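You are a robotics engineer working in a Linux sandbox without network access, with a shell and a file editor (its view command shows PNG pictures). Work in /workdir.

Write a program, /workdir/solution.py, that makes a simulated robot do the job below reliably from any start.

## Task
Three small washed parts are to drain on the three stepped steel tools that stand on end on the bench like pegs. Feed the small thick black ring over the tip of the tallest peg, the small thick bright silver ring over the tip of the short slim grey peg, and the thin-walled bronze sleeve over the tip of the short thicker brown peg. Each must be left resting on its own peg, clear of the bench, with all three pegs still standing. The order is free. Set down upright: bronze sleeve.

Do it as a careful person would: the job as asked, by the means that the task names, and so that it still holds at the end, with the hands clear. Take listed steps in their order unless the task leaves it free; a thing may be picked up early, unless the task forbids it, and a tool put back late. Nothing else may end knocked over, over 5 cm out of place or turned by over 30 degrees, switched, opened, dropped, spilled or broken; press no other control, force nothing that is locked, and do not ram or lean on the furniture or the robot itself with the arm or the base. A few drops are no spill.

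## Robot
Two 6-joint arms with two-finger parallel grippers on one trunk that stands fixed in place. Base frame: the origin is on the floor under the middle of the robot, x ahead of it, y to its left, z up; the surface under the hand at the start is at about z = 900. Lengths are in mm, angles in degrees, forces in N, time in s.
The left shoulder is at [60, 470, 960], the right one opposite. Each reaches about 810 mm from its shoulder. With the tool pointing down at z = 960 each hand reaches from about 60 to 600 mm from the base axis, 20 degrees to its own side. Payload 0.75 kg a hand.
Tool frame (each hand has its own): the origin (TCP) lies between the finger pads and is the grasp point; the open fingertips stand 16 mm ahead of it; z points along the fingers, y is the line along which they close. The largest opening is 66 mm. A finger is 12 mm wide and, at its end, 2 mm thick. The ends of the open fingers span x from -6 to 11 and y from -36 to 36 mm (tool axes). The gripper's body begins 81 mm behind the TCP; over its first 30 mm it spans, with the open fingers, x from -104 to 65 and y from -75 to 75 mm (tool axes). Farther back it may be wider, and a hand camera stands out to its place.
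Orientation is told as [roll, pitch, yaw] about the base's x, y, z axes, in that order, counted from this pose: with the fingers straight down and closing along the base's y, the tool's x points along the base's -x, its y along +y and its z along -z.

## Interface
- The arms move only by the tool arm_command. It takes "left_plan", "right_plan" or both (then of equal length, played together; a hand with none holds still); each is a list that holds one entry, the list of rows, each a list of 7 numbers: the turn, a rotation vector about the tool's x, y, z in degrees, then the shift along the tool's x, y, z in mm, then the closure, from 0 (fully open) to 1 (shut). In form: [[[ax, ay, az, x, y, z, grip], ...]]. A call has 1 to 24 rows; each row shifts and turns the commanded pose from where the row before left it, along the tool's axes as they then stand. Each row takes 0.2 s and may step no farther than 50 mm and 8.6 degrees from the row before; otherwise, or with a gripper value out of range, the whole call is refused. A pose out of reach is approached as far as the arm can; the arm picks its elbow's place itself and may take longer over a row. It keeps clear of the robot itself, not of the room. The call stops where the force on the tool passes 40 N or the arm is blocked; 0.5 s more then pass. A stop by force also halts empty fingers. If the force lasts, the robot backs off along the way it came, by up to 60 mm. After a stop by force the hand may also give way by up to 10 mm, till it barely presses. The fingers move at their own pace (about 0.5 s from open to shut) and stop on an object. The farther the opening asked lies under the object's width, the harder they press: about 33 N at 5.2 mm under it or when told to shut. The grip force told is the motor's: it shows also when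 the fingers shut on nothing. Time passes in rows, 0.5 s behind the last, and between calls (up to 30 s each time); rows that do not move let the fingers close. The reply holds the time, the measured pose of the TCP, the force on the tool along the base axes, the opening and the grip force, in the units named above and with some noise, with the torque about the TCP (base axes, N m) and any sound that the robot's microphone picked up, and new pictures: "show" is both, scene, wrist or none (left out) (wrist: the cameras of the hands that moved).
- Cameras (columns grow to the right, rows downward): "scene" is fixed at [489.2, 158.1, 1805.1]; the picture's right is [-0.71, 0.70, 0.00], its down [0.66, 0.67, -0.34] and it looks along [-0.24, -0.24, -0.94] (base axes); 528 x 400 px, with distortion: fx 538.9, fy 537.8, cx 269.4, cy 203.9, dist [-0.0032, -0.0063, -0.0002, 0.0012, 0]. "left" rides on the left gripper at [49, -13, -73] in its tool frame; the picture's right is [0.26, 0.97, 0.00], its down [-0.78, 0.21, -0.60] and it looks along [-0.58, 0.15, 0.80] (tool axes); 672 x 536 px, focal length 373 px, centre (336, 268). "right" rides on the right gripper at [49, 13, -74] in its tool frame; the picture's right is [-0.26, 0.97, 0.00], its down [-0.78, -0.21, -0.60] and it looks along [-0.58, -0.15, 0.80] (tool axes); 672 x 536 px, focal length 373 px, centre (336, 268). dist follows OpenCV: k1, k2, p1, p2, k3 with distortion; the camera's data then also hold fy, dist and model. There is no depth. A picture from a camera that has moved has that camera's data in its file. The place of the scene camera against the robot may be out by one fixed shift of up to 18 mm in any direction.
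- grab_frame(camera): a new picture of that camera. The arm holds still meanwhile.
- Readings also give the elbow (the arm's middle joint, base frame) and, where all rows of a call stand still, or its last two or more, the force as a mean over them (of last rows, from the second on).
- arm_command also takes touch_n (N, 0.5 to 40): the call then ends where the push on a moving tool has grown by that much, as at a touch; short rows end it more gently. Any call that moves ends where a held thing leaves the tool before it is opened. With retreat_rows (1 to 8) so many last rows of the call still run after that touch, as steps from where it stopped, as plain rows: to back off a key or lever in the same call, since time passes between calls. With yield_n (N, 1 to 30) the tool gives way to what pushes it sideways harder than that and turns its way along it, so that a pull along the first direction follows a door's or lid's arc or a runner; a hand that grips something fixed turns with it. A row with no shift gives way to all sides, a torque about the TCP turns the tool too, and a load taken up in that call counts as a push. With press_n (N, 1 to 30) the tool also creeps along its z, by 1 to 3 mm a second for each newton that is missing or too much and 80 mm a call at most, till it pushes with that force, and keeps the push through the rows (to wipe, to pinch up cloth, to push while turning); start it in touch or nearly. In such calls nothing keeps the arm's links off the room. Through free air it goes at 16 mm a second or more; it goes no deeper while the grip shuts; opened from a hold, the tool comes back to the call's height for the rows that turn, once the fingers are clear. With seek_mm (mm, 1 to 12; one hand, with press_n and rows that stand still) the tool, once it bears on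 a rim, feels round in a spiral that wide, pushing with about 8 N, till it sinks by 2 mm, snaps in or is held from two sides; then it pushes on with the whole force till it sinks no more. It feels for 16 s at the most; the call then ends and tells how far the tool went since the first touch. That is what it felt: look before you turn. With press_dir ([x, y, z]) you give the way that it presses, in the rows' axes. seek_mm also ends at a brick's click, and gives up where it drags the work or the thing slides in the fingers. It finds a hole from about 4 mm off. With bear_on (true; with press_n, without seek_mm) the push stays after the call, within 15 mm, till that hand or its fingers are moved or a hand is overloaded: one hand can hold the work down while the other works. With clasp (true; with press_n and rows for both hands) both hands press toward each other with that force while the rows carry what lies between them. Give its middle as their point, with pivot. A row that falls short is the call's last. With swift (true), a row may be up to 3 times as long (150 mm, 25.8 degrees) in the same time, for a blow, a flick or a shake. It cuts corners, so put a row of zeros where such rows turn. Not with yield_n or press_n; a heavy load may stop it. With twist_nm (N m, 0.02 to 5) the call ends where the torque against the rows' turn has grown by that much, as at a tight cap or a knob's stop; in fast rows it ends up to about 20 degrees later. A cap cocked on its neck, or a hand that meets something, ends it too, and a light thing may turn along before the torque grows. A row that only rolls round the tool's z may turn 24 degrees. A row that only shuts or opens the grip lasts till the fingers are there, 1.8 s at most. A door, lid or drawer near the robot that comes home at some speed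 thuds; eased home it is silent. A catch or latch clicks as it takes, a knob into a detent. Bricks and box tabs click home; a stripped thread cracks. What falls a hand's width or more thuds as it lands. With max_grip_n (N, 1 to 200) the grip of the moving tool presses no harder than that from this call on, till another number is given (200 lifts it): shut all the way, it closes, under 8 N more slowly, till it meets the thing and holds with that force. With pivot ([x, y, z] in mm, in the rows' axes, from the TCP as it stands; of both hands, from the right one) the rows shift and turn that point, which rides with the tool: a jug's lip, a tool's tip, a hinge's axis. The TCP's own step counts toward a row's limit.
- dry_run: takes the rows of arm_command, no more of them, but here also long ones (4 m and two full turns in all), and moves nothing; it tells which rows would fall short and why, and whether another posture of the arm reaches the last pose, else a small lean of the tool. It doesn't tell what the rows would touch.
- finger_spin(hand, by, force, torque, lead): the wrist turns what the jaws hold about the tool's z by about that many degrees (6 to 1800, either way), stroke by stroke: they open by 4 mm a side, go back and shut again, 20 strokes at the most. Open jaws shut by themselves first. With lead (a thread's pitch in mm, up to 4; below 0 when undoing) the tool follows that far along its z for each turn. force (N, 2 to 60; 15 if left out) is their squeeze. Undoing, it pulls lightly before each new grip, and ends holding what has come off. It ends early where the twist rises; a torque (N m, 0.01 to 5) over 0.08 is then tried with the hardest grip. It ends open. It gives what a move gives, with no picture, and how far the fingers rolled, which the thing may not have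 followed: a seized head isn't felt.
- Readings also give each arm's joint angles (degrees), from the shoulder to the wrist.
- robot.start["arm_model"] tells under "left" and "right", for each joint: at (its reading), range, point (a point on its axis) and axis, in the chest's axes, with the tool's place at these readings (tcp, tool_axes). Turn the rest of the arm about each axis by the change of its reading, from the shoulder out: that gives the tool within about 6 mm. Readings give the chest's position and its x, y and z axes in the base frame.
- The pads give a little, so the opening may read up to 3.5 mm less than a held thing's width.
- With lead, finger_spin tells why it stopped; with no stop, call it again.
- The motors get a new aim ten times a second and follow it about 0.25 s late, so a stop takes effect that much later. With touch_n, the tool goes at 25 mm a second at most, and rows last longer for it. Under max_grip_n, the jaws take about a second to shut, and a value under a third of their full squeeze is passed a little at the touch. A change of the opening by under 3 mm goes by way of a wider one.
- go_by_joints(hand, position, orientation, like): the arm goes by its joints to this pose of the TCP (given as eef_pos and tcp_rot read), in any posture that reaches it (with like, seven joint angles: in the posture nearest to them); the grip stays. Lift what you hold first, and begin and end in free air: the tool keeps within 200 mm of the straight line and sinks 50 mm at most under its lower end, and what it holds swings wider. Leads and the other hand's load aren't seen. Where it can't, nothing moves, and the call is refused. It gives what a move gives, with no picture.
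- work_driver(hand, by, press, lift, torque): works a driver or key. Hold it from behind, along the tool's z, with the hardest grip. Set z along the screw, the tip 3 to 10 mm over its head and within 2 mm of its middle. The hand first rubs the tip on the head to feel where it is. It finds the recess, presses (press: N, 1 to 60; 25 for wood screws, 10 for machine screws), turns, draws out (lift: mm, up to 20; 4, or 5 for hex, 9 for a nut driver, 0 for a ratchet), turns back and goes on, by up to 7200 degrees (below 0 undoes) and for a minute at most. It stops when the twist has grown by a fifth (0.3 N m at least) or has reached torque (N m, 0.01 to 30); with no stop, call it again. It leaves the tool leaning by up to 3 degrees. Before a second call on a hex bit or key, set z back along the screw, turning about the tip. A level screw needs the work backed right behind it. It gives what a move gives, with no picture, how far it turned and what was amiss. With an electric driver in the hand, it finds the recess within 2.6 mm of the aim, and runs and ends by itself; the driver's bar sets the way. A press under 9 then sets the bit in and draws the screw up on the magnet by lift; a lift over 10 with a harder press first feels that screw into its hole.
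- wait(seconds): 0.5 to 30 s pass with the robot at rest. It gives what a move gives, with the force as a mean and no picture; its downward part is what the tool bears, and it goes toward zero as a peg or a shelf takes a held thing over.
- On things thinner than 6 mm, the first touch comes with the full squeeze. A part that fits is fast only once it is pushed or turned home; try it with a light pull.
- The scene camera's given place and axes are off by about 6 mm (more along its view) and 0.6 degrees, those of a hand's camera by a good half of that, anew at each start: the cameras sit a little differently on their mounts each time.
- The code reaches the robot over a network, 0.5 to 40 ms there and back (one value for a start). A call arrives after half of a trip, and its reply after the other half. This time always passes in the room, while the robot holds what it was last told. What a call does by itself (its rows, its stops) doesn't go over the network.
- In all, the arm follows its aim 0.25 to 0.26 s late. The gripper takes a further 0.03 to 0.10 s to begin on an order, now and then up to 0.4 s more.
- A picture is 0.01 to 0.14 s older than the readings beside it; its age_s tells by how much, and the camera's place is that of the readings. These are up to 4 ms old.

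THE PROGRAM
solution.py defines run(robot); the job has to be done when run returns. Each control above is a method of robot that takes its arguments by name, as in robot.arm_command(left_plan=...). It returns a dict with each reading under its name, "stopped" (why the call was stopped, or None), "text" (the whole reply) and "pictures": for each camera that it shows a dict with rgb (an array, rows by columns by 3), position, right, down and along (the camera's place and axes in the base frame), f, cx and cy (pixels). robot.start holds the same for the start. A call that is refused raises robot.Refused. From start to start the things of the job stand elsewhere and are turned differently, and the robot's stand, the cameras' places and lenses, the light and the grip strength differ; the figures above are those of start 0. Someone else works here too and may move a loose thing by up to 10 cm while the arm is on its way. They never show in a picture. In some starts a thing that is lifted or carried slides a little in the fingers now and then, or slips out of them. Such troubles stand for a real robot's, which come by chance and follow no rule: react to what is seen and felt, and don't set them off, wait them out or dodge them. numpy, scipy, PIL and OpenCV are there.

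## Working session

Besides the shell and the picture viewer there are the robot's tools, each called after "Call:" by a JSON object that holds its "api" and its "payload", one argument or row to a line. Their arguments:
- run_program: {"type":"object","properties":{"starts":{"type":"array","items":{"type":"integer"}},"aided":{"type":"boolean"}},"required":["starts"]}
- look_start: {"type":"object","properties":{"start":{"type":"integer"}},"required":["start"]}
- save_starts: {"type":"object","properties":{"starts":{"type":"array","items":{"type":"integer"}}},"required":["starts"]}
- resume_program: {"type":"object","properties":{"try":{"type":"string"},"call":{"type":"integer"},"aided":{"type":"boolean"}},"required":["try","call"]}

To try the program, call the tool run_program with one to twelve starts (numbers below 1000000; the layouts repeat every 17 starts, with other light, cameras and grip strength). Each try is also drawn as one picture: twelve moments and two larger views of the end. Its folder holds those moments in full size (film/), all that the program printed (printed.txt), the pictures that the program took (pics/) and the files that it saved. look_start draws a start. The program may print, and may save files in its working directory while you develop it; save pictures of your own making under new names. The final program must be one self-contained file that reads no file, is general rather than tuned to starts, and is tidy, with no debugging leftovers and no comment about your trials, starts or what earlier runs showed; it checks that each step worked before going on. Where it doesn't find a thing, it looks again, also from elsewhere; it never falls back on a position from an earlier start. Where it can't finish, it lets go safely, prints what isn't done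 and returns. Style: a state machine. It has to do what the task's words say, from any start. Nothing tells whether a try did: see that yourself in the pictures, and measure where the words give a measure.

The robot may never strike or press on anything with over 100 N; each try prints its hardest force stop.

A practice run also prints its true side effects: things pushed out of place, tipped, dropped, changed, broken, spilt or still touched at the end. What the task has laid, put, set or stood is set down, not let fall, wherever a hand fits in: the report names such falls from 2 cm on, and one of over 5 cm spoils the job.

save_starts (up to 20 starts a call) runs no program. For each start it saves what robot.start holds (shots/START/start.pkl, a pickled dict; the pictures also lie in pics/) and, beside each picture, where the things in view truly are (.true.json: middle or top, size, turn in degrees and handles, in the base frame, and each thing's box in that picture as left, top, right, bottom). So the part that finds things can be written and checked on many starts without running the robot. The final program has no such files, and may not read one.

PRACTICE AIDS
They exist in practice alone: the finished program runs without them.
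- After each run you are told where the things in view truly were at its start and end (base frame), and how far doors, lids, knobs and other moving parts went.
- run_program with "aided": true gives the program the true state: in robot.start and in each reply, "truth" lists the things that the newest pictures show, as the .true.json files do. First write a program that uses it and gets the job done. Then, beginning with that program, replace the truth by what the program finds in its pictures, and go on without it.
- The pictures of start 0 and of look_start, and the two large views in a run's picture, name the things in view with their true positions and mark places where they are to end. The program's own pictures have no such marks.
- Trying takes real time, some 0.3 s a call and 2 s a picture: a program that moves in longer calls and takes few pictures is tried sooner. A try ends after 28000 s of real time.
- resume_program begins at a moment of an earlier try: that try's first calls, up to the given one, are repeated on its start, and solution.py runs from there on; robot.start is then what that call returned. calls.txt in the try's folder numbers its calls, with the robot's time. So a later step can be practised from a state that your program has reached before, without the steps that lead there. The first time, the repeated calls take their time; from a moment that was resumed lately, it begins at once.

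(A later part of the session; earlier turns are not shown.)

```bash
cd /workdir/dev && ls && wc -l p*.py && cat build.sh rep.sh && cat p0_head.py p1_shape.py
```

```text
base.py
build.sh
dbg.py
e1.py
e2.py
e3.py
e4.py
ed.py
fits.pkl
kin.py
leads.pkl
meas.py
mont.py
old_p6_v1.py.txt
p0_head.py
p1_shape.py
p2_vision.py
p3_arm.py
p4_atlas.py
p5_plan.py
p6_job.py
poses.pkl
rep.sh
scen_lay.py
scen_moved.py
scen_sync.py
slim.py
sw.pkl
t1.py
t10.py
t11.py
t12.py
t13.py
t14.py
t15.py
t16.py
t17.py
t18.py
t2.py
t3.py
t4.py
t5.py
t6.py
t7.py
t8.py
t9.py
t_mask.py
util.py
   55 p0_head.py
  133 p1_shape.py
  251 p2_vision.py
  205 p3_arm.py
   98 p4_atlas.py
  171 p5_plan.py
  534 p6_job.py
 1447 total
#!/bin/bash
# build.sh dev [scenario] | final
cd /workdir/dev
if [ "$1" = final ]; then cat p[0-9]_*.py | grep -v '^ *DBG(' > ../solution.py; else cat p[0-9]_*.py dbg.py ${2:+scen_$2.py} > ../solution.py; fi
python3 -m py_compile ../solution.py && wc -l ../solution.py
#!/bin/bash
# rep.sh NNN : short story of each try
for d in /workdir/runs/$1_start${2:-*}; do echo "== $(basename $d)"; python3 - $d <<'P'
import sys,re,numpy as np
first=False;out=[];off=[];tilt=0;held=1
for l in open(sys.argv[1]+'/dbg.txt'):
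    w=l.split();n=[float(x) for x in re.findall(r'-?\d+\.?\d*',l)]
    if w[1]=='PLAN': out.append('\n  '+' '.join(w[:1]+w[2:]));off=[];tilt=0;held=1
    elif w[1]=='STATE' and w[2] in('survey','recover','set_down','back_off','lower'): out.append(f'{w[2]}@{w[0]}')
    elif w[1]=='STATE' and w[2]=='release' and off:
        o=np.array(off);e=o[(o[:,0]<2.5)&(o[:,0]>-4)]
        out.append(f'[entry {e[:,1].max() if len(e) else -1:.1f} on {o[o[:,0]<2.5,1].max(initial=0):.1f} end {o[-1,0]:.1f} pegtilt {tilt:.0f} held {held}]')
    elif w[1]=='STATE' and w[2]=='align': first=True
    elif w[1]=='offset' and first: first=False;out.append(f'arr({n[1]:.0f},{np.hypot(n[2],n[3]):.0f})')
    elif w[1]=='offset': off.append((n[1],np.hypot(n[2],n[3])))
    elif w[1]=='held': held=min(held,n[1])
    elif w[1]=='TRUE': tilt=max(tilt,n[-1])
    elif w[1]=='MISS': out.append(f'MISS({" ".join(w[2:3]+w[4:])})@{w[0]}')
    elif w[1]=='adopt' and out and w[-1]=='True': out.append(f'adopt({w[2]} {n[1]} {n[2]:.0f},{n[3]:.0f} {"L" if abs(n[7])<.7 else ""})@{w[0]}')
    elif w[1] in('LAY','SHIFT'): out.append(' '.join(w[1:]))
    elif w[1]=='REPLY': out.append('REPLY('+' '.join(w[4:6]+w[9:12])+')')
print(' '.join(out)[:2500])
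P
done
"""Feed two rings and a sleeve over three pegs that stand on a bench."""
import itertools
from dataclasses import dataclass, field

import cv2
import numpy as np
from scipy.spatial.transform import Rotation

BENCH = 900.0
UP = np.array([0.0, 0.0, 1.0])


def unit(v):
    return v / np.linalg.norm(v, axis=-1, keepdims=True)


def across(direction):
    """Two unit vectors square to a direction, as rows."""
    return np.linalg.svd(direction[None])[2][1:]


def turn(rotvec):
    """Rotation matrix of a rotation vector in radians."""
    return cv2.Rodrigues(np.asarray(rotvec, float))[0]


def rot_y(degrees):
    return turn([0, np.radians(degrees), 0])


def rot_z(degrees):
    return turn([0, 0, np.radians(degrees)])


def heading(azimuth):
    return rot_z(azimuth)[:, 0]


def level_distance(a, b):
    return float(np.hypot(*(a - b)[:2]))


def angle_between(a, b):
    return float(np.degrees(np.arccos(np.clip(a @ b, -1, 1))))


def swing(a, b):
    """The smallest rotation that takes direction a to direction b."""
    axis = np.cross(a, b)
    return turn(axis / (np.linalg.norm(axis) + 1e-12) * np.radians(angle_between(a, b)))



def by_cost(option):
    return option[0]

# ------------------------------------------------------------------ shapes

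BEVEL = 0.8


@dataclass(frozen=True)
class Shape:
    """A turned thing."""
    steps: tuple        # (radius, height of the step's top), from the foot up
    bore: float = 0.0   # radius
    slope: float = 0.0  # of its axis when it lies on its side

    @property
    def height(self):
        return self.steps[-1][1]

    @property
    def radius(self):
        return max(r for r, _ in self.steps)

    @property
    def cylinders(self):
        """Rows of (radius, low, high): each step's flank, then each step within its bevels."""
        radius, high = np.array(self.steps).T
        plain = np.column_stack([radius, np.r_[0, high[:-1]], high])
        return np.vstack([plain + [0, BEVEL, -BEVEL], plain - [BEVEL, 0, 0]])


SHAPES = {
    "black ring": Shape(((22.45, 27.3),), 14.7),
    "silver ring": Shape(((21.9, 28.4),), 13.8),
    "bronze sleeve": Shape(((18.9, 45.3),), 14.8),
    "tall peg": Shape(((5.4, 19.9), (11.4, 33.9), (12.65, 96.2), (18.9, 110.0), (12.65, 160.3)), 0, 0.1),
    "grey peg": Shape(((7.0, 13.8), (11.9, 30.8), (18.9, 60.9), (11.85, 91.3))),
    "brown peg": Shape(((16.4, 30.2), (23.45, 50.0), (16.35, 71.9), (11.8, 93.4))),
}
PEG_OF = {"black ring": "tall peg", "silver ring": "grey peg", "bronze sleeve": "brown peg"}
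SHADE = {"black ring": -1, "silver ring": 1}  # darker or brighter than the bench


@dataclass
class Body:
    """A shape in space: the middle of its foot and its axis."""
    shape: Shape
    foot: np.ndarray
    axis: np.ndarray = field(default_factory=UP.copy)

    def at(self, height):
        return self.foot + height * self.axis

    @property
    def top(self):
        return self.at(self.shape.height)

    @property
    def middle(self):
        return self.at(self.shape.height / 2)

    @property
    def upright(self):
        return self.axis[2] > 0.7

    def moved(self, rotation, shift):
        return Body(self.shape, rotation @ self.foot + shift, rotation @ self.axis)

    def shifted(self, shift):
        return Body(self.shape, self.foot + shift, self.axis)

    def flipped(self):
        return Body(self.shape, self.top, -self.axis)

    def hides(self, points, eye, grow=0.0):
        """Which points the body, grown by a margin, hides from the eye."""
        start, ray = points - self.foot, eye - points
        z, dz = start @ self.axis, ray @ self.axis
        dz = np.where(np.abs(dz) < 1e-6, 1e-6, dz)
        start, ray = start - np.outer(z, self.axis), ray - np.outer(dz, self.axis)
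        a, b, c = (ray * ray).sum(1) + 1e-9, (start * ray).sum(1), (start * start).sum(1)
        radius, low, high = self.shape.cylinders.T[..., None]
        t = np.clip([(low - grow - z) / dz, (high + grow - z) / dz], 0, 1)
        near = np.clip(-b / a, t.min(0), t.max(0))
        hit = (t[0] != t[1]) & ((a * near + 2 * b) * near + c < (radius + grow) ** 2)
        if self.shape.bore:
            bore = self.shape.bore + self.shape.radius - radius
            hit &= ((a * t + 2 * b) * t + c).max(0) > (bore - grow) ** 2
        return hit.any(0)

    def outline(self, eye, spacing):
        """The edges that show from the eye: points, tangents, and half widths of the bevels."""
        toward = eye - self.foot
        toward = toward - (toward @ self.axis) * self.axis + 1e-6
        distance = np.linalg.norm(toward)
        frame = np.array([toward / distance, np.cross(self.axis, toward / distance), self.axis])
        rows, low = [], 0.0
        for radius, high in self.shape.steps:
            walls = [(radius, -BEVEL)] + ([(self.shape.bore, BEVEL)] if self.shape.bore else [])
            for (r, dr), (z, dz) in itertools.product(walls, [(low, BEVEL), (high, -BEVEL)]):
                a = np.linspace(-np.pi, np.pi, max(6, int(2 * np.pi * r / spacing)), endpoint=False)
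                out = np.column_stack([np.cos(a), np.sin(a), 0 * a])
                rows.append(np.stack([r * out + (z + dz) * UP, (r + dr) * out + z * UP,
                                      out[:, [1, 0, 2]] * [-1, 1, 0]], 1))
            if distance > radius + 1:
                sight = unit(eye - self.at(high)) @ self.axis
                count = max(1, round((high - low) * np.sqrt(1 - sight ** 2) / spacing))
                rise = np.outer(np.linspace(low + BEVEL, high - BEVEL, 2 * count + 1)[1::2], UP)
                x = radius ** 2 / distance
                for y in np.sqrt(radius ** 2 - x ** 2) * np.array([1, -1]):
                    rows.append(np.stack([rise + [x, y, 0], rise + [x, y, 0], 0 * rise + UP], 1))
            low = high
        rows = np.vstack(rows) @ frame
        ends = rows[:, :2] + self.foot
        shown = ~self.hides(ends.reshape(-1, 3), eye, -0.02).reshape(-1, 2, 1)
        ends = np.where(shown, ends, ends[:, ::-1])
        keep = shown.any((1, 2))
        return ends[keep].mean(1), rows[keep, 2], (ends[keep, 1] - ends[keep, 0]) / 2



def settled(body):
    """The body brought to rest on the bench, on end or on its side, its top over the same point."""
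    shape = body.shape
    axis = UP if body.upright else unit(np.r_[unit(body.axis[:2]), shape.slope])
    radius, low, _ = shape.cylinders.T
    height = (radius * np.hypot(*axis[:2]) - low * axis[2]).max()
    return Body(shape, np.r_[(body.top - shape.height * axis)[:2], BENCH + height], axis)


def postures(shape, fallen):
    """The ways in which a shape may rest on the bench."""
    azimuths = range(0, 180, 15) if shape.bore else range(0, 360, 9)
    axes = [UP] + [heading(azimuth) for azimuth in azimuths if fallen]
    return [settled(Body(shape, np.zeros(3), axis)) for axis in axes]
```

```bash
cd /workdir/dev && cat p2_vision.py p3_arm.py
```

```text
# ------------------------------------------------------------------ vision

# Corners of a finger in the tool frame, with y counted outward from its pad.
FINGER = np.array([(1, 0, 16), (9.5, 0, 16), (9.5, 2, 16), (-6, 0, 0), (-27, 8, -50),
                   (-30, 10, -62), (25, 18, -46), (25, 8, -46), (20, 25, -55), (-30, 28, -62)])
SIGHT = 560.0  # a hand camera tells the things apart up to this distance


class View:
    """A picture, its camera, and where the fingers cover it."""

    def __init__(self, picture, zoom=1):
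        self.rgb = cv2.resize(np.asarray(picture["rgb"], np.uint8), None, fx=zoom, fy=zoom,
                              interpolation=cv2.INTER_CUBIC)
        self.eye = np.array(picture["position"], float)
        u, _, vt = np.linalg.svd([picture["right"], picture["down"], picture["along"]])
        self.axes = u @ vt
        self.focal = zoom * np.array([picture["f"], picture.get("fy", picture["f"])])
        self.centre = zoom * np.array([picture["cx"], picture["cy"]]) - 0.5
        self.dist = picture.get("dist")
        self.size = np.array(self.rgb.shape[1::-1])
        self.free = np.ones(self.rgb.shape[:2], np.uint8)
        self.free[:3] = self.free[-3:] = self.free[:, :3] = self.free[:, -3:] = 0
        tone = 100 * np.log(self.rgb.astype(np.float32) + 30)
        mix = np.float32([[0.33, 0.34, 0.33], [0.35, 0, -0.35], [0.17, -0.34, 0.17]])
        self.tone = cv2.GaussianBlur(cv2.transform(tone, mix), (0, 0), 0.6)
        self._grain = {}

    def project(self, points):
        local = (points - self.eye) @ self.axes.T
        xy = local[..., :2] / np.maximum(local[..., 2:], 1.0)
        if self.dist is not None:
            k1, k2, p1, p2, k3 = self.dist
            x, y = np.moveaxis(np.clip(xy, -0.9, 0.9), -1, 0)
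            r2 = x * x + y * y
            gain = 1 + r2 * (k1 + r2 * (k2 + r2 * k3)) + 2 * (p1 * y + p2 * x)
            xy = np.stack([x * gain + p2 * r2, y * gain + p1 * r2], -1)
        return xy * self.focal + self.centre

    def pixel_size(self, point):
        """Millimetres to a pixel at this point."""
        return max((point - self.eye) @ self.axes[2], 30.0) / self.focal[0]

    def index(self, pixels):
        xy = np.clip(pixels + 0.5, 0, self.size - 1).astype(np.int32)
        return xy[..., 1], xy[..., 0]

    def shows(self, points):
        return self.free[self.index(self.project(points))] > 0

    def cover(self, corners, margin):
        hull = cv2.convexHull(np.clip(self.project(corners), -9000, 9000).astype(np.int32))
        cv2.fillConvexPoly(self.free, hull, 0)
        cv2.polylines(self.free, [hull], True, 0, 2 * margin)

    def grain(self, blur):
        """The direction of the edges as a field of doubled angles, in complex numbers."""
        if blur not in self._grain:
            tone = cv2.GaussianBlur(self.tone, (0, 0), 0.6 * blur)
            tone = tone - 0.8 * cv2.GaussianBlur(self.tone, (0, 0), 2.5 * blur)
            gx = cv2.Sobel(tone, cv2.CV_32F, 1, 0, scale=blur / 8)
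            gy = cv2.Sobel(tone, cv2.CV_32F, 0, 1, scale=blur / 8)
            xx, yy, xy = (np.einsum("ijk,ijk->ij", a, b) for a, b in ((gx, gx), (gy, gy), (gx, gy)))
            doubled = np.dstack([xx - yy, 2 * xy]) * (self.free / (xx + yy + 1.5))[..., None]
            self._grain[blur] = cv2.GaussianBlur(doubled, (0, 0), 0.6 * blur).view(np.complex64)[..., 0]
        return self._grain[blur]

    def edges_of(self, body, spacing, blockers=()):
        """A body's unhidden outline points, their normals and half widths in the picture."""
        points, tangents, bevels = body.outline(self.eye, spacing)
        keep = np.ones(len(points), bool)
        for other, margin in blockers:
            keep &= ~other.hides(points, self.eye, margin)
        pixels = self.project(points)
        normals = unit((self.project(points + 0.1 * tangents) - pixels)[:, ::-1] * [1, -1] + 1e-9)
        band = np.abs(((self.project(points + bevels) - pixels) * normals).sum(1))
        return points[keep], normals[keep], band[keep], len(points)

    def share_shown(self, body, blockers=()):
        points, _, _, total = self.edges_of(body, 5.0, blockers)
        return self.shows(points).sum() / total

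    def brightness(self, ring):
        """Log ratio of a ring's top face to what lies around it; 0 where the view can't tell."""
        if not 12 < angle_between(unit(self.eye - ring.top), ring.axis) < 62:
            return 0.0
        a = np.linspace(0, 2 * np.pi, 48)
        circle = np.column_stack([np.cos(a), np.sin(a)]) @ across(ring.axis)
        levels = []
        for points in (ring.top + circle * (ring.shape.radius + ring.shape.bore) / 2, ring.foot + 55 * circle):
            points = points[self.shows(points)]
            if len(points) < 16:
                return 0.0
            levels.append(np.median(self.rgb[self.index(self.project(points))].mean(1)) + 1)
        return float(np.log(levels[0] / levels[1]))

    def warmth(self, body):
        """How much redder than blue a body is, as a log ratio against the whole picture."""
        inside = body.middle + 5.0 * np.array(list(itertools.product(range(-2, 3), repeat=3)))
        red_over_blue = self.tone[..., 1] / 35
        return float(np.median(red_over_blue[self.index(self.project(inside))]) - np.median(red_over_blue))

    def edge_offsets(self, pixels, normals, reach):
        """For each pixel the offset along its normal to the best edge nearby, and its clarity."""
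        half = int(2.5 * reach) + 3
        steps = np.arange(-half, half + 1)
        line = pixels[:, None] + steps[:, None] * normals[:, None]
        sideways = (normals[:, ::-1] * [1, -1])[:, None]
        profile = sum(cv2.remap(self.tone, (line + k * sideways).astype(np.float32), None,
                                cv2.INTER_LINEAR, borderMode=cv2.BORDER_REPLICATE)
                      for k in (-2.4, -1.2, 0, 1.2, 2.4)) / 5
        slope = (profile[:, 2:] - profile[:, :-2]) / 2
        power = np.linalg.norm(slope, axis=2)
        before, here, after = power[:, :-2], power[:, 1:-1], power[:, 2:]
        peak = (here >= before) & (here > after)
        offset = steps[2:-2] + np.clip((after - before) / (4 * here - 2 * (before + after) + 1e-6), -0.5, 0.5)
        clarity = peak * here ** 2 / (here ** 2 + 1.5)
        best = np.argmax(clarity * here ** 0.25 * np.exp(-0.5 * (offset / reach) ** 2), axis=1)
        rows = np.arange(len(pixels))
        return offset[rows, best], clarity[rows, best]


class HandView(View):
    """The picture of an arm's last reading."""

    def __init__(self, arm):
        super().__init__(arm.reading["pictures"][arm.name])
        self.arm = arm
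        self.read = self.pose = arm.pose
        for side in (1, -1):
            self.cover(self.pose.to_base((FINGER + [0, arm.opening / 2, 0]) * [1, side, 1]), 12)

    def stand_at(self, pose):
        """Put the camera where it is when the tool has this pose."""
        rotation = pose.axes @ self.pose.axes.T
        self.eye = rotation @ (self.eye - self.pose.place) + pose.place
        self.axes = self.axes @ rotation.T
        self.pose = pose


@dataclass
class Fit:
    body: Body
    score: float = 0.0         # how well the outline lies on and runs along edges, up to 1
    shown: float = 0.0         # share of the outline that is in view
    spread: np.ndarray = None  # covariance of the body's top and axis


def fit_body(view, guess, blockers=(), slack=15.0, tilt=3.0, reach=5.0):
    """Draw a body onto the picture's edges; slack (mm) and tilt (degrees) rate the guess."""
    height = guess.shape.height
    pixel = view.pixel_size(guess.top)
    hinges = across(guess.axis)
    prior = np.diag(1 / np.array([slack] * 3 + [np.radians(tilt)] * 2) ** 2)
    change, body = np.zeros(5), guess
    for width in np.repeat(np.geomspace(reach, 1.2, 5), 2):
        points, normals, band, total = view.edges_of(body, max(3 * pixel, 1.2), blockers)
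        shown = view.shows(points)
        if shown.sum() < 15:
            return Fit(guess)
        points, normals, band = points[shown], normals[shown], band[shown]
        pixels = view.project(points)
        offset, clarity = view.edge_offsets(pixels, normals, max(width, 0.5 / pixel))
        by_shift = np.stack([((view.project(points + 0.1 * e) - pixels) * normals).sum(1) * 10
                             for e in np.eye(3)], 1)
        jacobian = np.hstack([by_shift, np.cross(points - body.top, by_shift) @ hinges.T])
        offset -= np.clip(offset, -band, band)
        agree = clarity / (1 + (offset / (0.7 * width)) ** 2)
        weighted = jacobian.T * (agree / (4 * width ** 2 + 8 * band ** 2))
        information = weighted @ jacobian + prior
        change += np.linalg.solve(information, weighted @ offset - prior @ change)
        axis = turn(change[3:] @ hinges) @ guess.axis
        body = Body(guess.shape, guess.top + change[:3] - height * axis, axis)
    to_axis = np.eye(6, 5)
    to_axis[3:, 3:] = np.cross(hinges, body.axis).T
    # Every direction of the outline counts alike, so that parallel lines can't pass for a body.
    doubled = (normals[:, 0] - 1j * normals[:, 1]) ** 2
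    support = (agree + (view.grain(1.0)[view.index(pixels)] * doubled).real) / 2
    alike = np.exp(4 * (np.outer(doubled, doubled.conj()).real - 1)).mean(1)
    return Fit(body, float(np.average(support, weights=1 / (alike + 0.03))), len(points) / total,
               to_axis @ np.linalg.inv(information) @ to_axis.T)


def match(view, body, shifts, blur, blockers=()):
    """How well the body's outline runs along the picture's edges at each of these shifts."""
    points, normals, _, total = view.edges_of(body, 4.5, blockers)
    if not len(points):
        return np.zeros(len(shifts))
    index = view.index(view.project(points + shifts[:, None]))
    doubled = (normals[:, 0] - 1j * normals[:, 1]) ** 2
    if not body.upright:
        doubled = 1.2 * (doubled - doubled.mean())  # so that parallel lines can't pass for its flanks
    shown = np.maximum(view.free[index].sum(1), 0.3 * total)
    return (view.grain(blur)[index] @ doubled).real / np.sqrt(shown * total)


def peaks(places, scores, apart, count):
    """Indices of the best scores whose places lie apart."""
    scores, found = scores.copy(), []
    while len(found) < count and scores.max() > 0.05:
        found.append(int(scores.argmax()))
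        scores[np.linalg.norm(places - places[found[-1]], axis=1) < apart] = 0
    return found


def locate(view, guess, radius, blockers=(), tilt=3.0):
    """Find a body within a radius (mm) of where it is guessed to be."""
    sight = unit(guess.middle - view.eye)
    frame = np.vstack([across(sight), sight])
    pixel = view.pixel_size(guess.middle)
    step = max(1.2, 2 * pixel)
    flat, deep = (np.arange(-(radius // s), radius // s + 1) * s for s in (step, 6 * step))
    shifts = np.array(list(itertools.product(flat, flat, deep)))
    shifts = shifts[np.hypot(shifts[:, 0], shifts[:, 1]) <= radius]
    scores = match(view, guess, shifts @ frame, 2.5 if pixel < 0.45 else 1.5, blockers)
    starts = [np.zeros(3)] + [shifts[i] @ frame for i in peaks(shifts * [1, 1, 0.3], scores, 3 * step, 4)]
    fits = [fit_body(view, guess.shifted(s), blockers, radius, tilt) for s in starts]
    return max(fits, key=lambda f: f.score * f.shown ** 0.25)


def nearness(places, last):
    """From 1 where a thing was last, if it has been seen, down to 0 far from there."""
    return 0.0 if last is None else np.exp(-((places - last)[..., :2] ** 2).sum(-1) / 120 ** 2)


def sweep(view, models, blockers=(), last=None):
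    """Fits of a thing, in any of these postures, at its likeliest places anywhere on the bench."""
    places, scores, bodies = [], [], []
    grid = np.array(list(itertools.product(np.arange(-30, 31, 3), repeat=2)))
    tiles = itertools.product(*(range(30, size + 30, 63) for size in view.size))
    for tile, model in itertools.product(tiles, models):
        pixels = grid + tile
        rays = np.column_stack([(pixels - view.centre) / view.focal, np.ones(len(grid))]) @ view.axes
        middles = view.eye + rays * (model.middle[2] - view.eye[2]) / np.minimum(rays[:, 2:], -1e-3)
        middles = middles[(view.free[view.index(pixels)] > 0) & (np.abs(middles[:, 0] - 440) < 320)
                          & (np.linalg.norm(middles - view.eye, axis=1) < SIGHT)]
        if len(middles):
            centre = middles.mean(0)
            places.append(middles)
            scores.append(match(view, model.shifted(centre - model.middle), middles - centre, 2.0))
            bodies += [model] * len(middles)
    if not places:
        return []
    places = np.vstack(places)
    scores = np.concatenate(scores) * (1 + 0.6 * nearness(places, last))
    for other, _ in blockers:
        scores[np.linalg.norm((places - other.middle)[:, :2], axis=1) < 20] = 0
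    poses = np.hstack([places, [40 * body.axis for body in bodies]])
    return [fit_body(view, bodies[i].shifted(places[i] - bodies[i].middle), blockers, 25.0, 5.0)
            for i in peaks(poses, scores, 12.0, min(3 + 2 * len(models), 30))]

# ------------------------------------------------------------------ arms

UPPER_ARM, FOREARM, HAND, ELBOW_SET = 305.94, 300.0, 199.74, 11.31
SPAN = 66.0
JOINT_RANGE = np.array([[-120, -80, 26, -150, 10, -168], [120, 66, 160, 150, 122, 168]])
JOINT_EASE = np.array([10, 10, 45, 20, 15, 10])
JOINT_WEIGHT = np.array([1, 1, 3, 1, 1, 1])  # a stretched elbow lets friction read as a great force


@dataclass
class Pose:
    place: np.ndarray
    axes: np.ndarray  # the tool's x, y, z as columns

    def shifted(self, shift):
        return Pose(self.place + shift, self.axes)

    def at_height(self, z):
        return self.shifted((z - self.place[2]) * UP)

    def to_base(self, points):
        return points @ self.axes.T + self.place

    def carry(self, body):
        """A body given in the tool frame, in the base frame."""
        return body.moved(self.axes, self.place)

    def take(self, body):
        """A body given in the base frame, in the tool frame."""
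        return body.moved(self.axes.T, -self.place @ self.axes)

    def way_to(self, goal, step, degrees=7.0):
        """Evenly spaced poses along the straight way to the goal."""
        rotvec = Rotation.from_matrix(goal.axes @ self.axes.T).as_rotvec()
        shift = goal.place - self.place
        count = 1 + int(max(np.linalg.norm(shift) / step, np.degrees(np.linalg.norm(rotvec)) / degrees))
        return [Pose(self.place + s * shift, turn(s * rotvec) @ self.axes)
                for s in np.arange(1, count + 1) / count]


def leaning(azimuth, lean):
    """Tool axes with the fingers leaning toward the azimuth and the camera below them."""
    return rot_z(azimuth) @ rot_y(180 - lean)


class Blocked(Exception):
    """A move was stopped before its end."""


class Arm:
    def __init__(self, robot, name):
        self.robot, self.name, self.reading = robot, name, robot.start
        self.shoulder = np.add(robot.start["arm_model"][name]["point"][1], robot.start["chest position"])
        self.inward = -np.sign(self.shoulder[1])
        self.told = self.pose   # the commanded pose
        self.adrift = True      # at the start and after a stop, that pose is known only roughly
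        self.way = [self.told]  # the poses of the last command
        self.closure = 0.0
        self.load = 0.0         # width of what the fingers hold

    @property
    def pose(self):
        tilt = Rotation.from_euler("xyz", self.reading[f"{self.name}_tcp_rot"], degrees=True)
        return Pose(np.array(self.reading[f"{self.name}_eef_pos"]), tilt.as_matrix() @ rot_y(180))

    @property
    def lead(self):
        """The angle by which the shoulder's command lies below its reading."""
        return self.joints(self.told)[1] - self.joints(self.pose)[1]

    @property
    def aim(self):
        """The commanded pose without that lead; every move starts from it."""
        return self.pitched(self.told, -self.lead)

    @property
    def opening(self):
        return self.reading[f"{self.name}_width"]

    @property
    def holding(self):
        return self.load > 0 and abs(self.opening + 1 - self.load) < 5

    def azimuth(self, point):
        x, y = (point - self.shoulder)[:2]
        return np.degrees(np.arctan2(y, x))

    def station(self, azimuth, reach, z, lean):
        """A pose in the arm's own plane; the azimuth counts toward the robot's middle."""
        azimuth *= self.inward
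        return Pose(self.shoulder + reach * heading(azimuth), leaning(azimuth, lean)).at_height(z)

    def joints(self, pose):
        """Joint angles for a pose, elbow up; a pose too far off gives a straight elbow."""
        wrist = pose.place - HAND * pose.axes[:, 2]
        x, y, z = wrist - self.shoulder
        cosine = (x * x + y * y + z * z - UPPER_ARM ** 2 - FOREARM ** 2) / (2 * UPPER_ARM * FOREARM)
        bend = np.arccos(np.clip(cosine, -1, 1))
        lift = np.arctan2(np.hypot(x, y), z) - np.arctan2(np.sin(bend), UPPER_ARM / FOREARM + np.cos(bend))
        waist = self.azimuth(wrist)
        m = (rot_z(waist) @ rot_y(np.degrees(lift + bend))).T @ pose.axes
        rest = [np.arctan2(m[1, 2], m[0, 2]), np.arccos(min(m[2, 2], 1)), np.arctan2(m[2, 1], -m[2, 0])]
        return np.r_[waist, np.degrees([lift, bend]) + [-ELBOW_SET, ELBOW_SET], np.degrees(rest)]

    def pose_of(self, q):
        upper, fore = rot_z(q[0]) @ rot_y(q[1] + ELBOW_SET), rot_z(q[0]) @ rot_y(q[1] + q[2])
        axes = fore @ rot_z(q[3]) @ rot_y(q[4]) @ rot_z(q[5])
        return Pose(self.shoulder + (UPPER_ARM * upper + FOREARM * fore + HAND * axes)[:, 2], axes)

    def strain(self, pose):
        """How near the pose comes to the arm's limits: 0 at ease, infinite beyond them."""
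        q = self.joints(pose)
        room = np.minimum(q - JOINT_RANGE[0], JOINT_RANGE[1] - q)
        return np.inf if room.min() < 0 else JOINT_WEIGHT @ np.maximum(1 - room / JOINT_EASE, 0) ** 2

    def leg(self, start, goal):
        """Poses a row's step apart: straight if the arm is at ease so, else by even joint turns."""
        straight = start.way_to(goal, 28.0)
        if max(map(self.strain, straight)) < 0.2 + max(self.strain(start), self.strain(goal)):
            return straight
        a, b = self.joints(start), self.joints(goal)
        for count in itertools.count(1 + int(np.abs(b - a).max() / 7)):
            poses = [self.pose_of(q) for q in np.linspace(a, b, count + 1)]
            if all(len(p.way_to(q, 30.0)) == 1 for p, q in zip(poses, poses[1:])):
                return poses[1:]

    def pitched(self, pose, degrees):
        """The pose with the shoulder alone turned farther down."""
        rotation = turn(np.radians(degrees) * heading(self.joints(pose)[0] + 90))
        return Pose(self.shoulder + rotation @ (pose.place - self.shoulder), rotation @ pose.axes)

    def command(self, poses, **options):
        """Command the poses, one to a row."""
        self.way = [self.told] + poses
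        for first in range(0, len(poses), 24):
            part, rows = self.way[first:first + 25], []
            for last, pose in zip(part, part[1:]):
                rotvec = Rotation.from_matrix(last.axes.T @ pose.axes).as_rotvec(degrees=True)
                shift = (pose.place - last.place) @ last.axes
                rows.append([*rotvec.tolist(), *shift.tolist(), self.closure])
            self.reading = self.robot.arm_command(**{f"{self.name}_plan": [rows]}, **options)
            self.told = part[-1]
            if self.reading["stopped"] or "out of reach" in self.reading["text"]:
                self.told, self.adrift = self.pose, True
                raise Blocked(self.reading["stopped"] or "out of reach")
            if self.load and not self.holding:
                raise Blocked("the fingers have lost their load")

    def reset(self):
        """Set the command to a known pose, just above the tool."""
        goal, self.adrift = self.pose.shifted(12 * UP), False
        self.reading = self.robot.go_by_joints(hand=self.name, position=goal.place.tolist(),
                                               orientation=self.reading[f"{self.name}_tcp_rot"],
                                               like=self.reading[f"{self.name}_joint angles"])
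        self.told = goal

    def follow(self, poses):
        """Go along the poses, taking up the shoulder's play wherever that joint reverses.

        The shoulder rises only once its command leads by an angle that grows with the reach.
        """
        lead, last, commands = self.lead, self.aim, []
        anchor = self.joints(last)[1]
        for pose in poses:
            angle, before = self.joints(pose)[1], lead
            if abs(angle - anchor) > 0.1:
                reach = level_distance(pose.place - HAND * pose.axes[:, 2], self.shoulder)
                lead = max(lead, -0.1) if angle > anchor else np.clip(lead, -reach / 140, (30 - reach) / 210)
                anchor = angle
            if abs(lead - before) > 0.4:
                commands += self.pitched(last, before).way_to(self.pitched(last, lead), 45.0)
            commands.append(self.pitched(pose, lead))
            last = pose
        self.command(commands)

    def move(self, goal):
        self.follow(self.aim.way_to(goal, 12.0))

    def rest(self, rows=1, **options):
        self.command([self.told] * rows, **options)

    def pose_before_stop(self):
        """Where the tool was when the cause of a stop arose; it runs on for about four rows."""
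        nearest = np.argmin([np.linalg.norm(pose.place - self.pose.place) for pose in self.way])
        return self.way[max(nearest - 4, 0)]

    def grip(self, width):
        """Squeeze a thing of this width with full force; tell whether it is held."""
        self.closure = 1 - (width - 15) / SPAN
        self.rest(4)
        self.load = width
        return self.holding

    def let_go(self):
        self.closure = self.load = 0.0
        self.rest(4)


def stalled(steps, expected=False):
    """Whether a descent has met something; its steps are pairs of the depth told and gone."""
    if len(steps) < 3:
        return False
    (told, sunk), (told_lately, sunk_lately) = np.sum(steps, 0), np.sum(steps[-3:], 0)
    return told - sunk > 28 or ((expected or sunk > 5) and sunk_lately < 0.2 * told_lately)
```

```bash
cd /workdir/dev && cat p4_atlas.py p5_plan.py
```

```text
# ------------------------------------------------------------------ map

class Atlas:
    """One Kalman filter for where the things stand and for how each arm's readings err.

    An arm's error is a fixed turn in its tool's axes, a fixed turn in its own plane and a
    fixed shift, and a further turn and shift that change as the posture does.
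    """
    ERROR = np.repeat([np.radians(3.0), np.radians(1.5), 5.0, np.radians(0.8), 3.0], 3)

    def __init__(self):
        self.slots = {"left": np.arange(15), "right": np.arange(15, 30)}
        self.slots.update({name: np.arange(2) + 30 + 2 * i for i, name in enumerate(SHAPES)})
        self.cov = np.diag(np.r_[self.ERROR, self.ERROR, np.ones(2 * len(SHAPES))] ** 2)
        self.mean = np.zeros(len(self.cov))
        self.posture = {}   # how each thing rested when it was last seen
        self.known = set()  # the things that are still taken to be there
        self.left_at = {}   # where on the bench a thing came down when it left the hand
        self.last_view = {}

    def body(self, name):
        body = self.posture[name]
        return body.shifted(np.r_[self.mean[self.slots[name]] - body.top[:2], 0])

    def note(self, name, body):
        """Note where a thing left the hand, as the first place to look for it."""
        slots = self.slots[name]
        self.posture[name] = settled(body)
        self.left_at[name] = np.r_[body.foot[:2], BENCH]
        self.mean[slots] = body.top[:2]
        self.cov[slots] = self.cov[:, slots] = 0
        self.cov[slots, slots] = 5.0 ** 2

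    def _turn_axes(self, arm, pose):
        return np.hstack([pose.axes, rot_z(arm.azimuth(pose.place)), np.eye(3, 9, 3)])

    def true_pose(self, arm, pose, sign=1):
        """Where the tool is when it reads so; with sign -1, what it reads when it is there."""
        error = sign * self.mean[self.slots[arm.name]]
        return Pose(pose.place + error[6:9] + error[12:],
                    turn(self._turn_axes(arm, pose) @ error) @ pose.axes)

    def turn_to(self, view):
        """Make this the current view: let the changing errors fade and place its camera."""
        last = self.last_view.get(view.arm.name, view)
        if last is not view:
            moved = (5 + np.linalg.norm(view.read.place - last.read.place)
                     + 150 * np.linalg.norm(view.read.axes - last.read.axes))
            kept = np.exp(-(moved / 300) ** 1.5)
            slots = self.slots[view.arm.name][9:]
            self.mean[slots] *= kept
            self.cov[slots] *= kept
            self.cov[:, slots] *= kept
            self.cov[slots, slots] += (1 - kept ** 2) * self.ERROR[9:] ** 2
        self.last_view[view.arm.name] = view
        view.stand_at(self.true_pose(view.arm, view.read))

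    def _jacobian(self, view, name, top):
        jacobian = np.zeros((5, len(self.mean)))
        by_turn = np.vstack([np.cross(top - view.pose.place, np.eye(3)).T, np.cross(UP, np.eye(3)).T[:2]])
        jacobian[:, self.slots[view.arm.name]] = by_turn @ self._turn_axes(view.arm, view.read)
        jacobian[:3, self.slots[view.arm.name]] -= np.eye(3, 15, 6) + np.eye(3, 15, 12)
        jacobian[:2, self.slots[name]] = np.eye(2)
        return jacobian

    def doubt(self, view, name):
        """Standard error (mm) of where the current view expects a thing."""
        jacobian = self._jacobian(view, name, self.body(name).top)[:3]
        return float(np.sqrt(np.linalg.eigvalsh(jacobian @ self.cov @ jacobian.T)[-1]))

    def absorb(self, view, name, fit, anew=False):
        """Take in a sighting unless it is implausible; anew: the thing may stand anywhere."""
        mean, cov, slots, top = self.mean.copy(), self.cov.copy(), self.slots[name], fit.body.top
        if anew:
            mean[slots] = top[:2]
            cov[slots] = cov[:, slots] = 0
            cov[slots, slots] = 300.0 ** 2
        sight = top - view.eye
        noise = fit.spread[:5, :5] + np.diag([0.1, 0.1, 0.1, np.radians(0.3), np.radians(0.3)]) ** 2
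        noise[:3, :3] += 0.004 ** 2 * np.outer(sight, sight) + 0.0015 ** 2 * (sight @ sight) * np.eye(3)
        jacobian = self._jacobian(view, name, top)
        posture = settled(fit.body)
        if not posture.upright:
            noise[3:, 3:] += np.eye(2)
        surprise = np.r_[top - np.r_[mean[slots], posture.top[2]], (fit.body.axis - posture.axis)[:2]]
        weight = np.linalg.inv(jacobian @ cov @ jacobian.T + noise)
        DBG('absorb', name, anew, round(fit.score, 2), round(fit.shown, 2), surprise * [1, 1, 1, 57, 57], round(surprise @ weight @ surprise, 1))
        if surprise @ weight @ surprise > 25:
            return False
        gain = cov @ jacobian.T @ weight
        self.mean, cov = mean + gain @ surprise, cov - gain @ jacobian @ cov
        self.cov = (cov + cov.T) / 2
        self.posture[name] = posture
        self.known.add(name)
        self.turn_to(view)
        return True



# ------------------------------------------------------------------ planning

# The open hand as boxes in the tool frame: least and greatest (x, |y|, z).
HAND_BOXES = np.array([
    [(-1, 33, 6), (11, 38, 16)], [(-9, 33, -6), (14, 43, 6)], [(-16, 33, -22), (19, 50, -6)],
    [(-24, 35, -40), (25, 58, -22)], [(-31, 38, -78), (31, 64, -40)],    # fingers
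    [(-28, 0, -105), (33, 77, -78)],                                     # rail
    [(33, 0, -104), (66, 28, -78)], [(-124, 0, -165), (-25, 26, -100)],  # cameras
    [(-42, 0, -240), (35, 40, -105)]], float)                            # wrist
# Where the point to be gripped lies in the tool frame as the hand closes in on it.
CLOSING_IN = np.array([(15, 0, 135), (18, 0, 70), (12, 0, 32), (4, 0, 3)])
HOVER = 28.0
LEANS = range(0, 49, 4)
BEST_LEAN = 28.0
RIGHTING_LEANS = (55, 48, 40, 32, 24, -10, -20, -28, -35, -40)  # grips that can stand up what lies


def grip_point(body):
    """The middle of the widest step; on a part somewhat higher, to keep the fingers off its seat."""
    _, low, high = max(body.shape.cylinders, key=lambda cylinder: cylinder[0])
    return body.at((low + high) / 2 + (5.5 if body.shape.bore else 0))


def seat_height(peg):
    return peg.shape.steps[-2][1]


def cloud(bodies):
    """Points on the bodies, each taken as wide below as it is anywhere above."""
    a = np.linspace(0, 2 * np.pi, 14, endpoint=False)
    points = [np.zeros((1, 3))]
    for body in bodies:
        steps = body.shape.steps
        circle = np.column_stack([np.cos(a), np.sin(a)]) @ across(body.axis)
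        for z in np.r_[np.arange(4, body.shape.height - 4, 11), [top for _, top in steps[-3:]]]:
            points.append(body.at(z) + circle * max(radius for radius, top in steps if top >= z))
    return np.vstack(points)


def clearance(pose, points, held=None):
    """Least distance from the hand, and what it holds, to the points."""
    local = (points - pose.place) @ pose.axes
    folded = np.column_stack([local[:, 0], np.abs(local[:, 1]), local[:, 2]])[:, None]
    outside = np.maximum(np.maximum(HAND_BOXES[:, 0] - folded, folded - HAND_BOXES[:, 1]), 0)
    least = np.sqrt((outside ** 2).sum(2).min())
    if held:
        along = (local - held.middle) @ held.axis
        out = np.linalg.norm(local - held.middle - np.outer(along, held.axis), axis=1)
        beyond = np.maximum([np.abs(along) - held.shape.height / 2, out - held.shape.radius], 0)
        least = min(least, np.hypot(*beyond).min())
    return least


def closing_in(body, axes):
    """The poses on the way to gripping a thing."""
    return [Pose(grip_point(body) - axes @ point, axes) for point in CLOSING_IN]


def holding_upright(held, axes, foot):
    """The pose nearest to these axes that holds a thing upright with its foot at this place."""
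    axes = swing(axes @ held.axis, UP) @ axes
    return Pose(foot - axes @ held.foot, axes)


def tipped(held, degrees):
    """The held thing as if it were turned in the fingers, its top toward the wrist."""
    rotation = rot_y(degrees * np.sign(held.axis[0]))
    return held.moved(rotation, held.middle - rotation @ held.middle)


def safe_tilts(shape):
    """Tilts from which a thing that touches the bench settles on its foot when it is let go."""
    return np.arange(0, np.degrees(np.arctan2(2 * shape.steps[0][0], shape.height)) / 2, 9.5)


def putting(held, axes, seat, depth):
    """The poses for lowering a held thing by a depth onto a seat, and for leaving it there."""
    hover, down = (holding_upright(held, axes, seat + z * UP) for z in (depth + HOVER, 0))
    return [hover, down, closing_in(down.carry(held), down.axes)[1]]


def awkwardness(arm, poses, points):
    """A cost that grows as the poses near the arm's limits or the points."""
    strain = max(arm.strain(pose) for pose in poses)
    if strain == np.inf:
        return strain
    room = min(clearance(pose, points) for pose in poses)
    return 4 * strain + (np.inf if room < 4 else (max(22 - room, 0) / 6) ** 2)


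def best_side(arm, place, lean, poses_for, points):
    """Cost and tool axes of the best side from which to work at a place with this lean."""
    best = (np.inf, None)
    for aside in sorted(np.arange(-150, 151, 10), key=abs):
        cost = (aside / 70) ** 2
        if cost >= best[0]:
            break
        axes = leaning(arm.azimuth(place) + aside, lean)
        best = min(best, (cost + awkwardness(arm, poses_for(axes), points), axes), key=by_cost)
    return best


def best_putting(arm, held, seat, depth, points):
    lean = np.degrees(np.arctan2(-held.axis[0], -held.axis[2]))
    return best_side(arm, seat, lean, lambda axes: putting(held, axes, seat, depth), points)


def grips(arm, body, points):
    """Ways to grip a thing: cost, tool axes, and the thing with its top where that is to be."""
    if body.upright:
        for lean in LEANS:
            cost, axes = best_side(arm, body.foot, lean, lambda a: closing_in(body, a), points)
            yield cost + ((lean - BEST_LEAN) / 12) ** 2, axes, body
        return
    for lying in [body, body.flipped()] if body.shape.bore else [body]:
        for lean in RIGHTING_LEANS:
            x, y, _ = lying.axis if lean < 0 else -lying.axis
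            axes = leaning(np.degrees(np.arctan2(y, x)), lean)
            yield awkwardness(arm, closing_in(lying, axes), points), axes, lying


def raised(arm, pose, z):
    """The pose lifted to a height and, where need be, drawn in or leaned out to stay in reach."""
    azimuth = arm.azimuth(pose.place)
    for inward, lean in sorted(itertools.product(range(0, 161, 20), range(-40, 41, 5)),
                               key=lambda change: change[0] + 4 * abs(change[1])):
        axes = rot_z(azimuth) @ rot_y(-lean) @ rot_z(-azimuth) @ pose.axes
        lifted = Pose(pose.place - inward * heading(azimuth), axes).at_height(max(z, pose.place[2]))
        if arm.strain(lifted) < np.inf:
            return lifted
    return pose


def route(arm, start, goal, bodies, held, floor):
    """A way to the goal that keeps clear of the bodies and carries a load where a fall harms least."""
    points = cloud(bodies)
    pegs = [body.foot for body in bodies if not body.shape.bore]
    xs = [start.place[0]] + [body.foot[0] for body in bodies]
    climbs = [goal]
    if held:
        around = [goal.shifted(r * heading(a)) for r in (90, 140) for a in range(0, 360, 30)]
        climbs += [start] + [pose for pose in around if min(xs) - 20 < pose.place[0] < max(xs) + 20]

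    def hazard(pose):
        """What a slip would risk here, by the height, the pegs and the bench's near edge."""
        distances = [level_distance(pose.place, peg) for peg in pegs] + [pose.place[0] - min(xs) + 50]
        near = np.exp(-(np.maximum(distances, 0) / 70) ** 2).sum()
        return (pose.place[2] - BENCH - 40) / 100 * (1 + 4 * near if held else 0.1)

    best = (np.inf, None)
    for z, climb in itertools.product(floor + np.arange(0, 211, 30), climbs):
        high = max(z, goal.place[2] + 10)
        low_start, low_end = raised(arm, start, z), raised(arm, climb.at_height(z), z)
        if not held:
            low_end = raised(arm, goal, z)
        high_start, high_end = raised(arm, climb, high), raised(arm, goal, high)
        if max(arm.strain(low_end), arm.strain(high_start)) == np.inf:
            continue
        across_bench = (arm.leg(low_start, low_end) + arm.leg(low_end, high_start)
                        + arm.leg(high_start, high_end))
        way = start.way_to(low_start, 25.0) + across_bench + high_end.way_to(goal, 25.0)
        cost = sum(map(hazard, way)) + 8 * min(max(map(arm.strain, way)), 5)
        if cost < best[0]:
            room = min(min(clearance(pose, points, held), pose.place[2] - floor + 34)
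                       for pose in [low_start] + across_bench)
            best = min(best, (cost + max(32 - room, 0) ** 2, way), key=by_cost)
    if best[1] is None:
        raise Blocked("no way leads there")
    return best[1]
```

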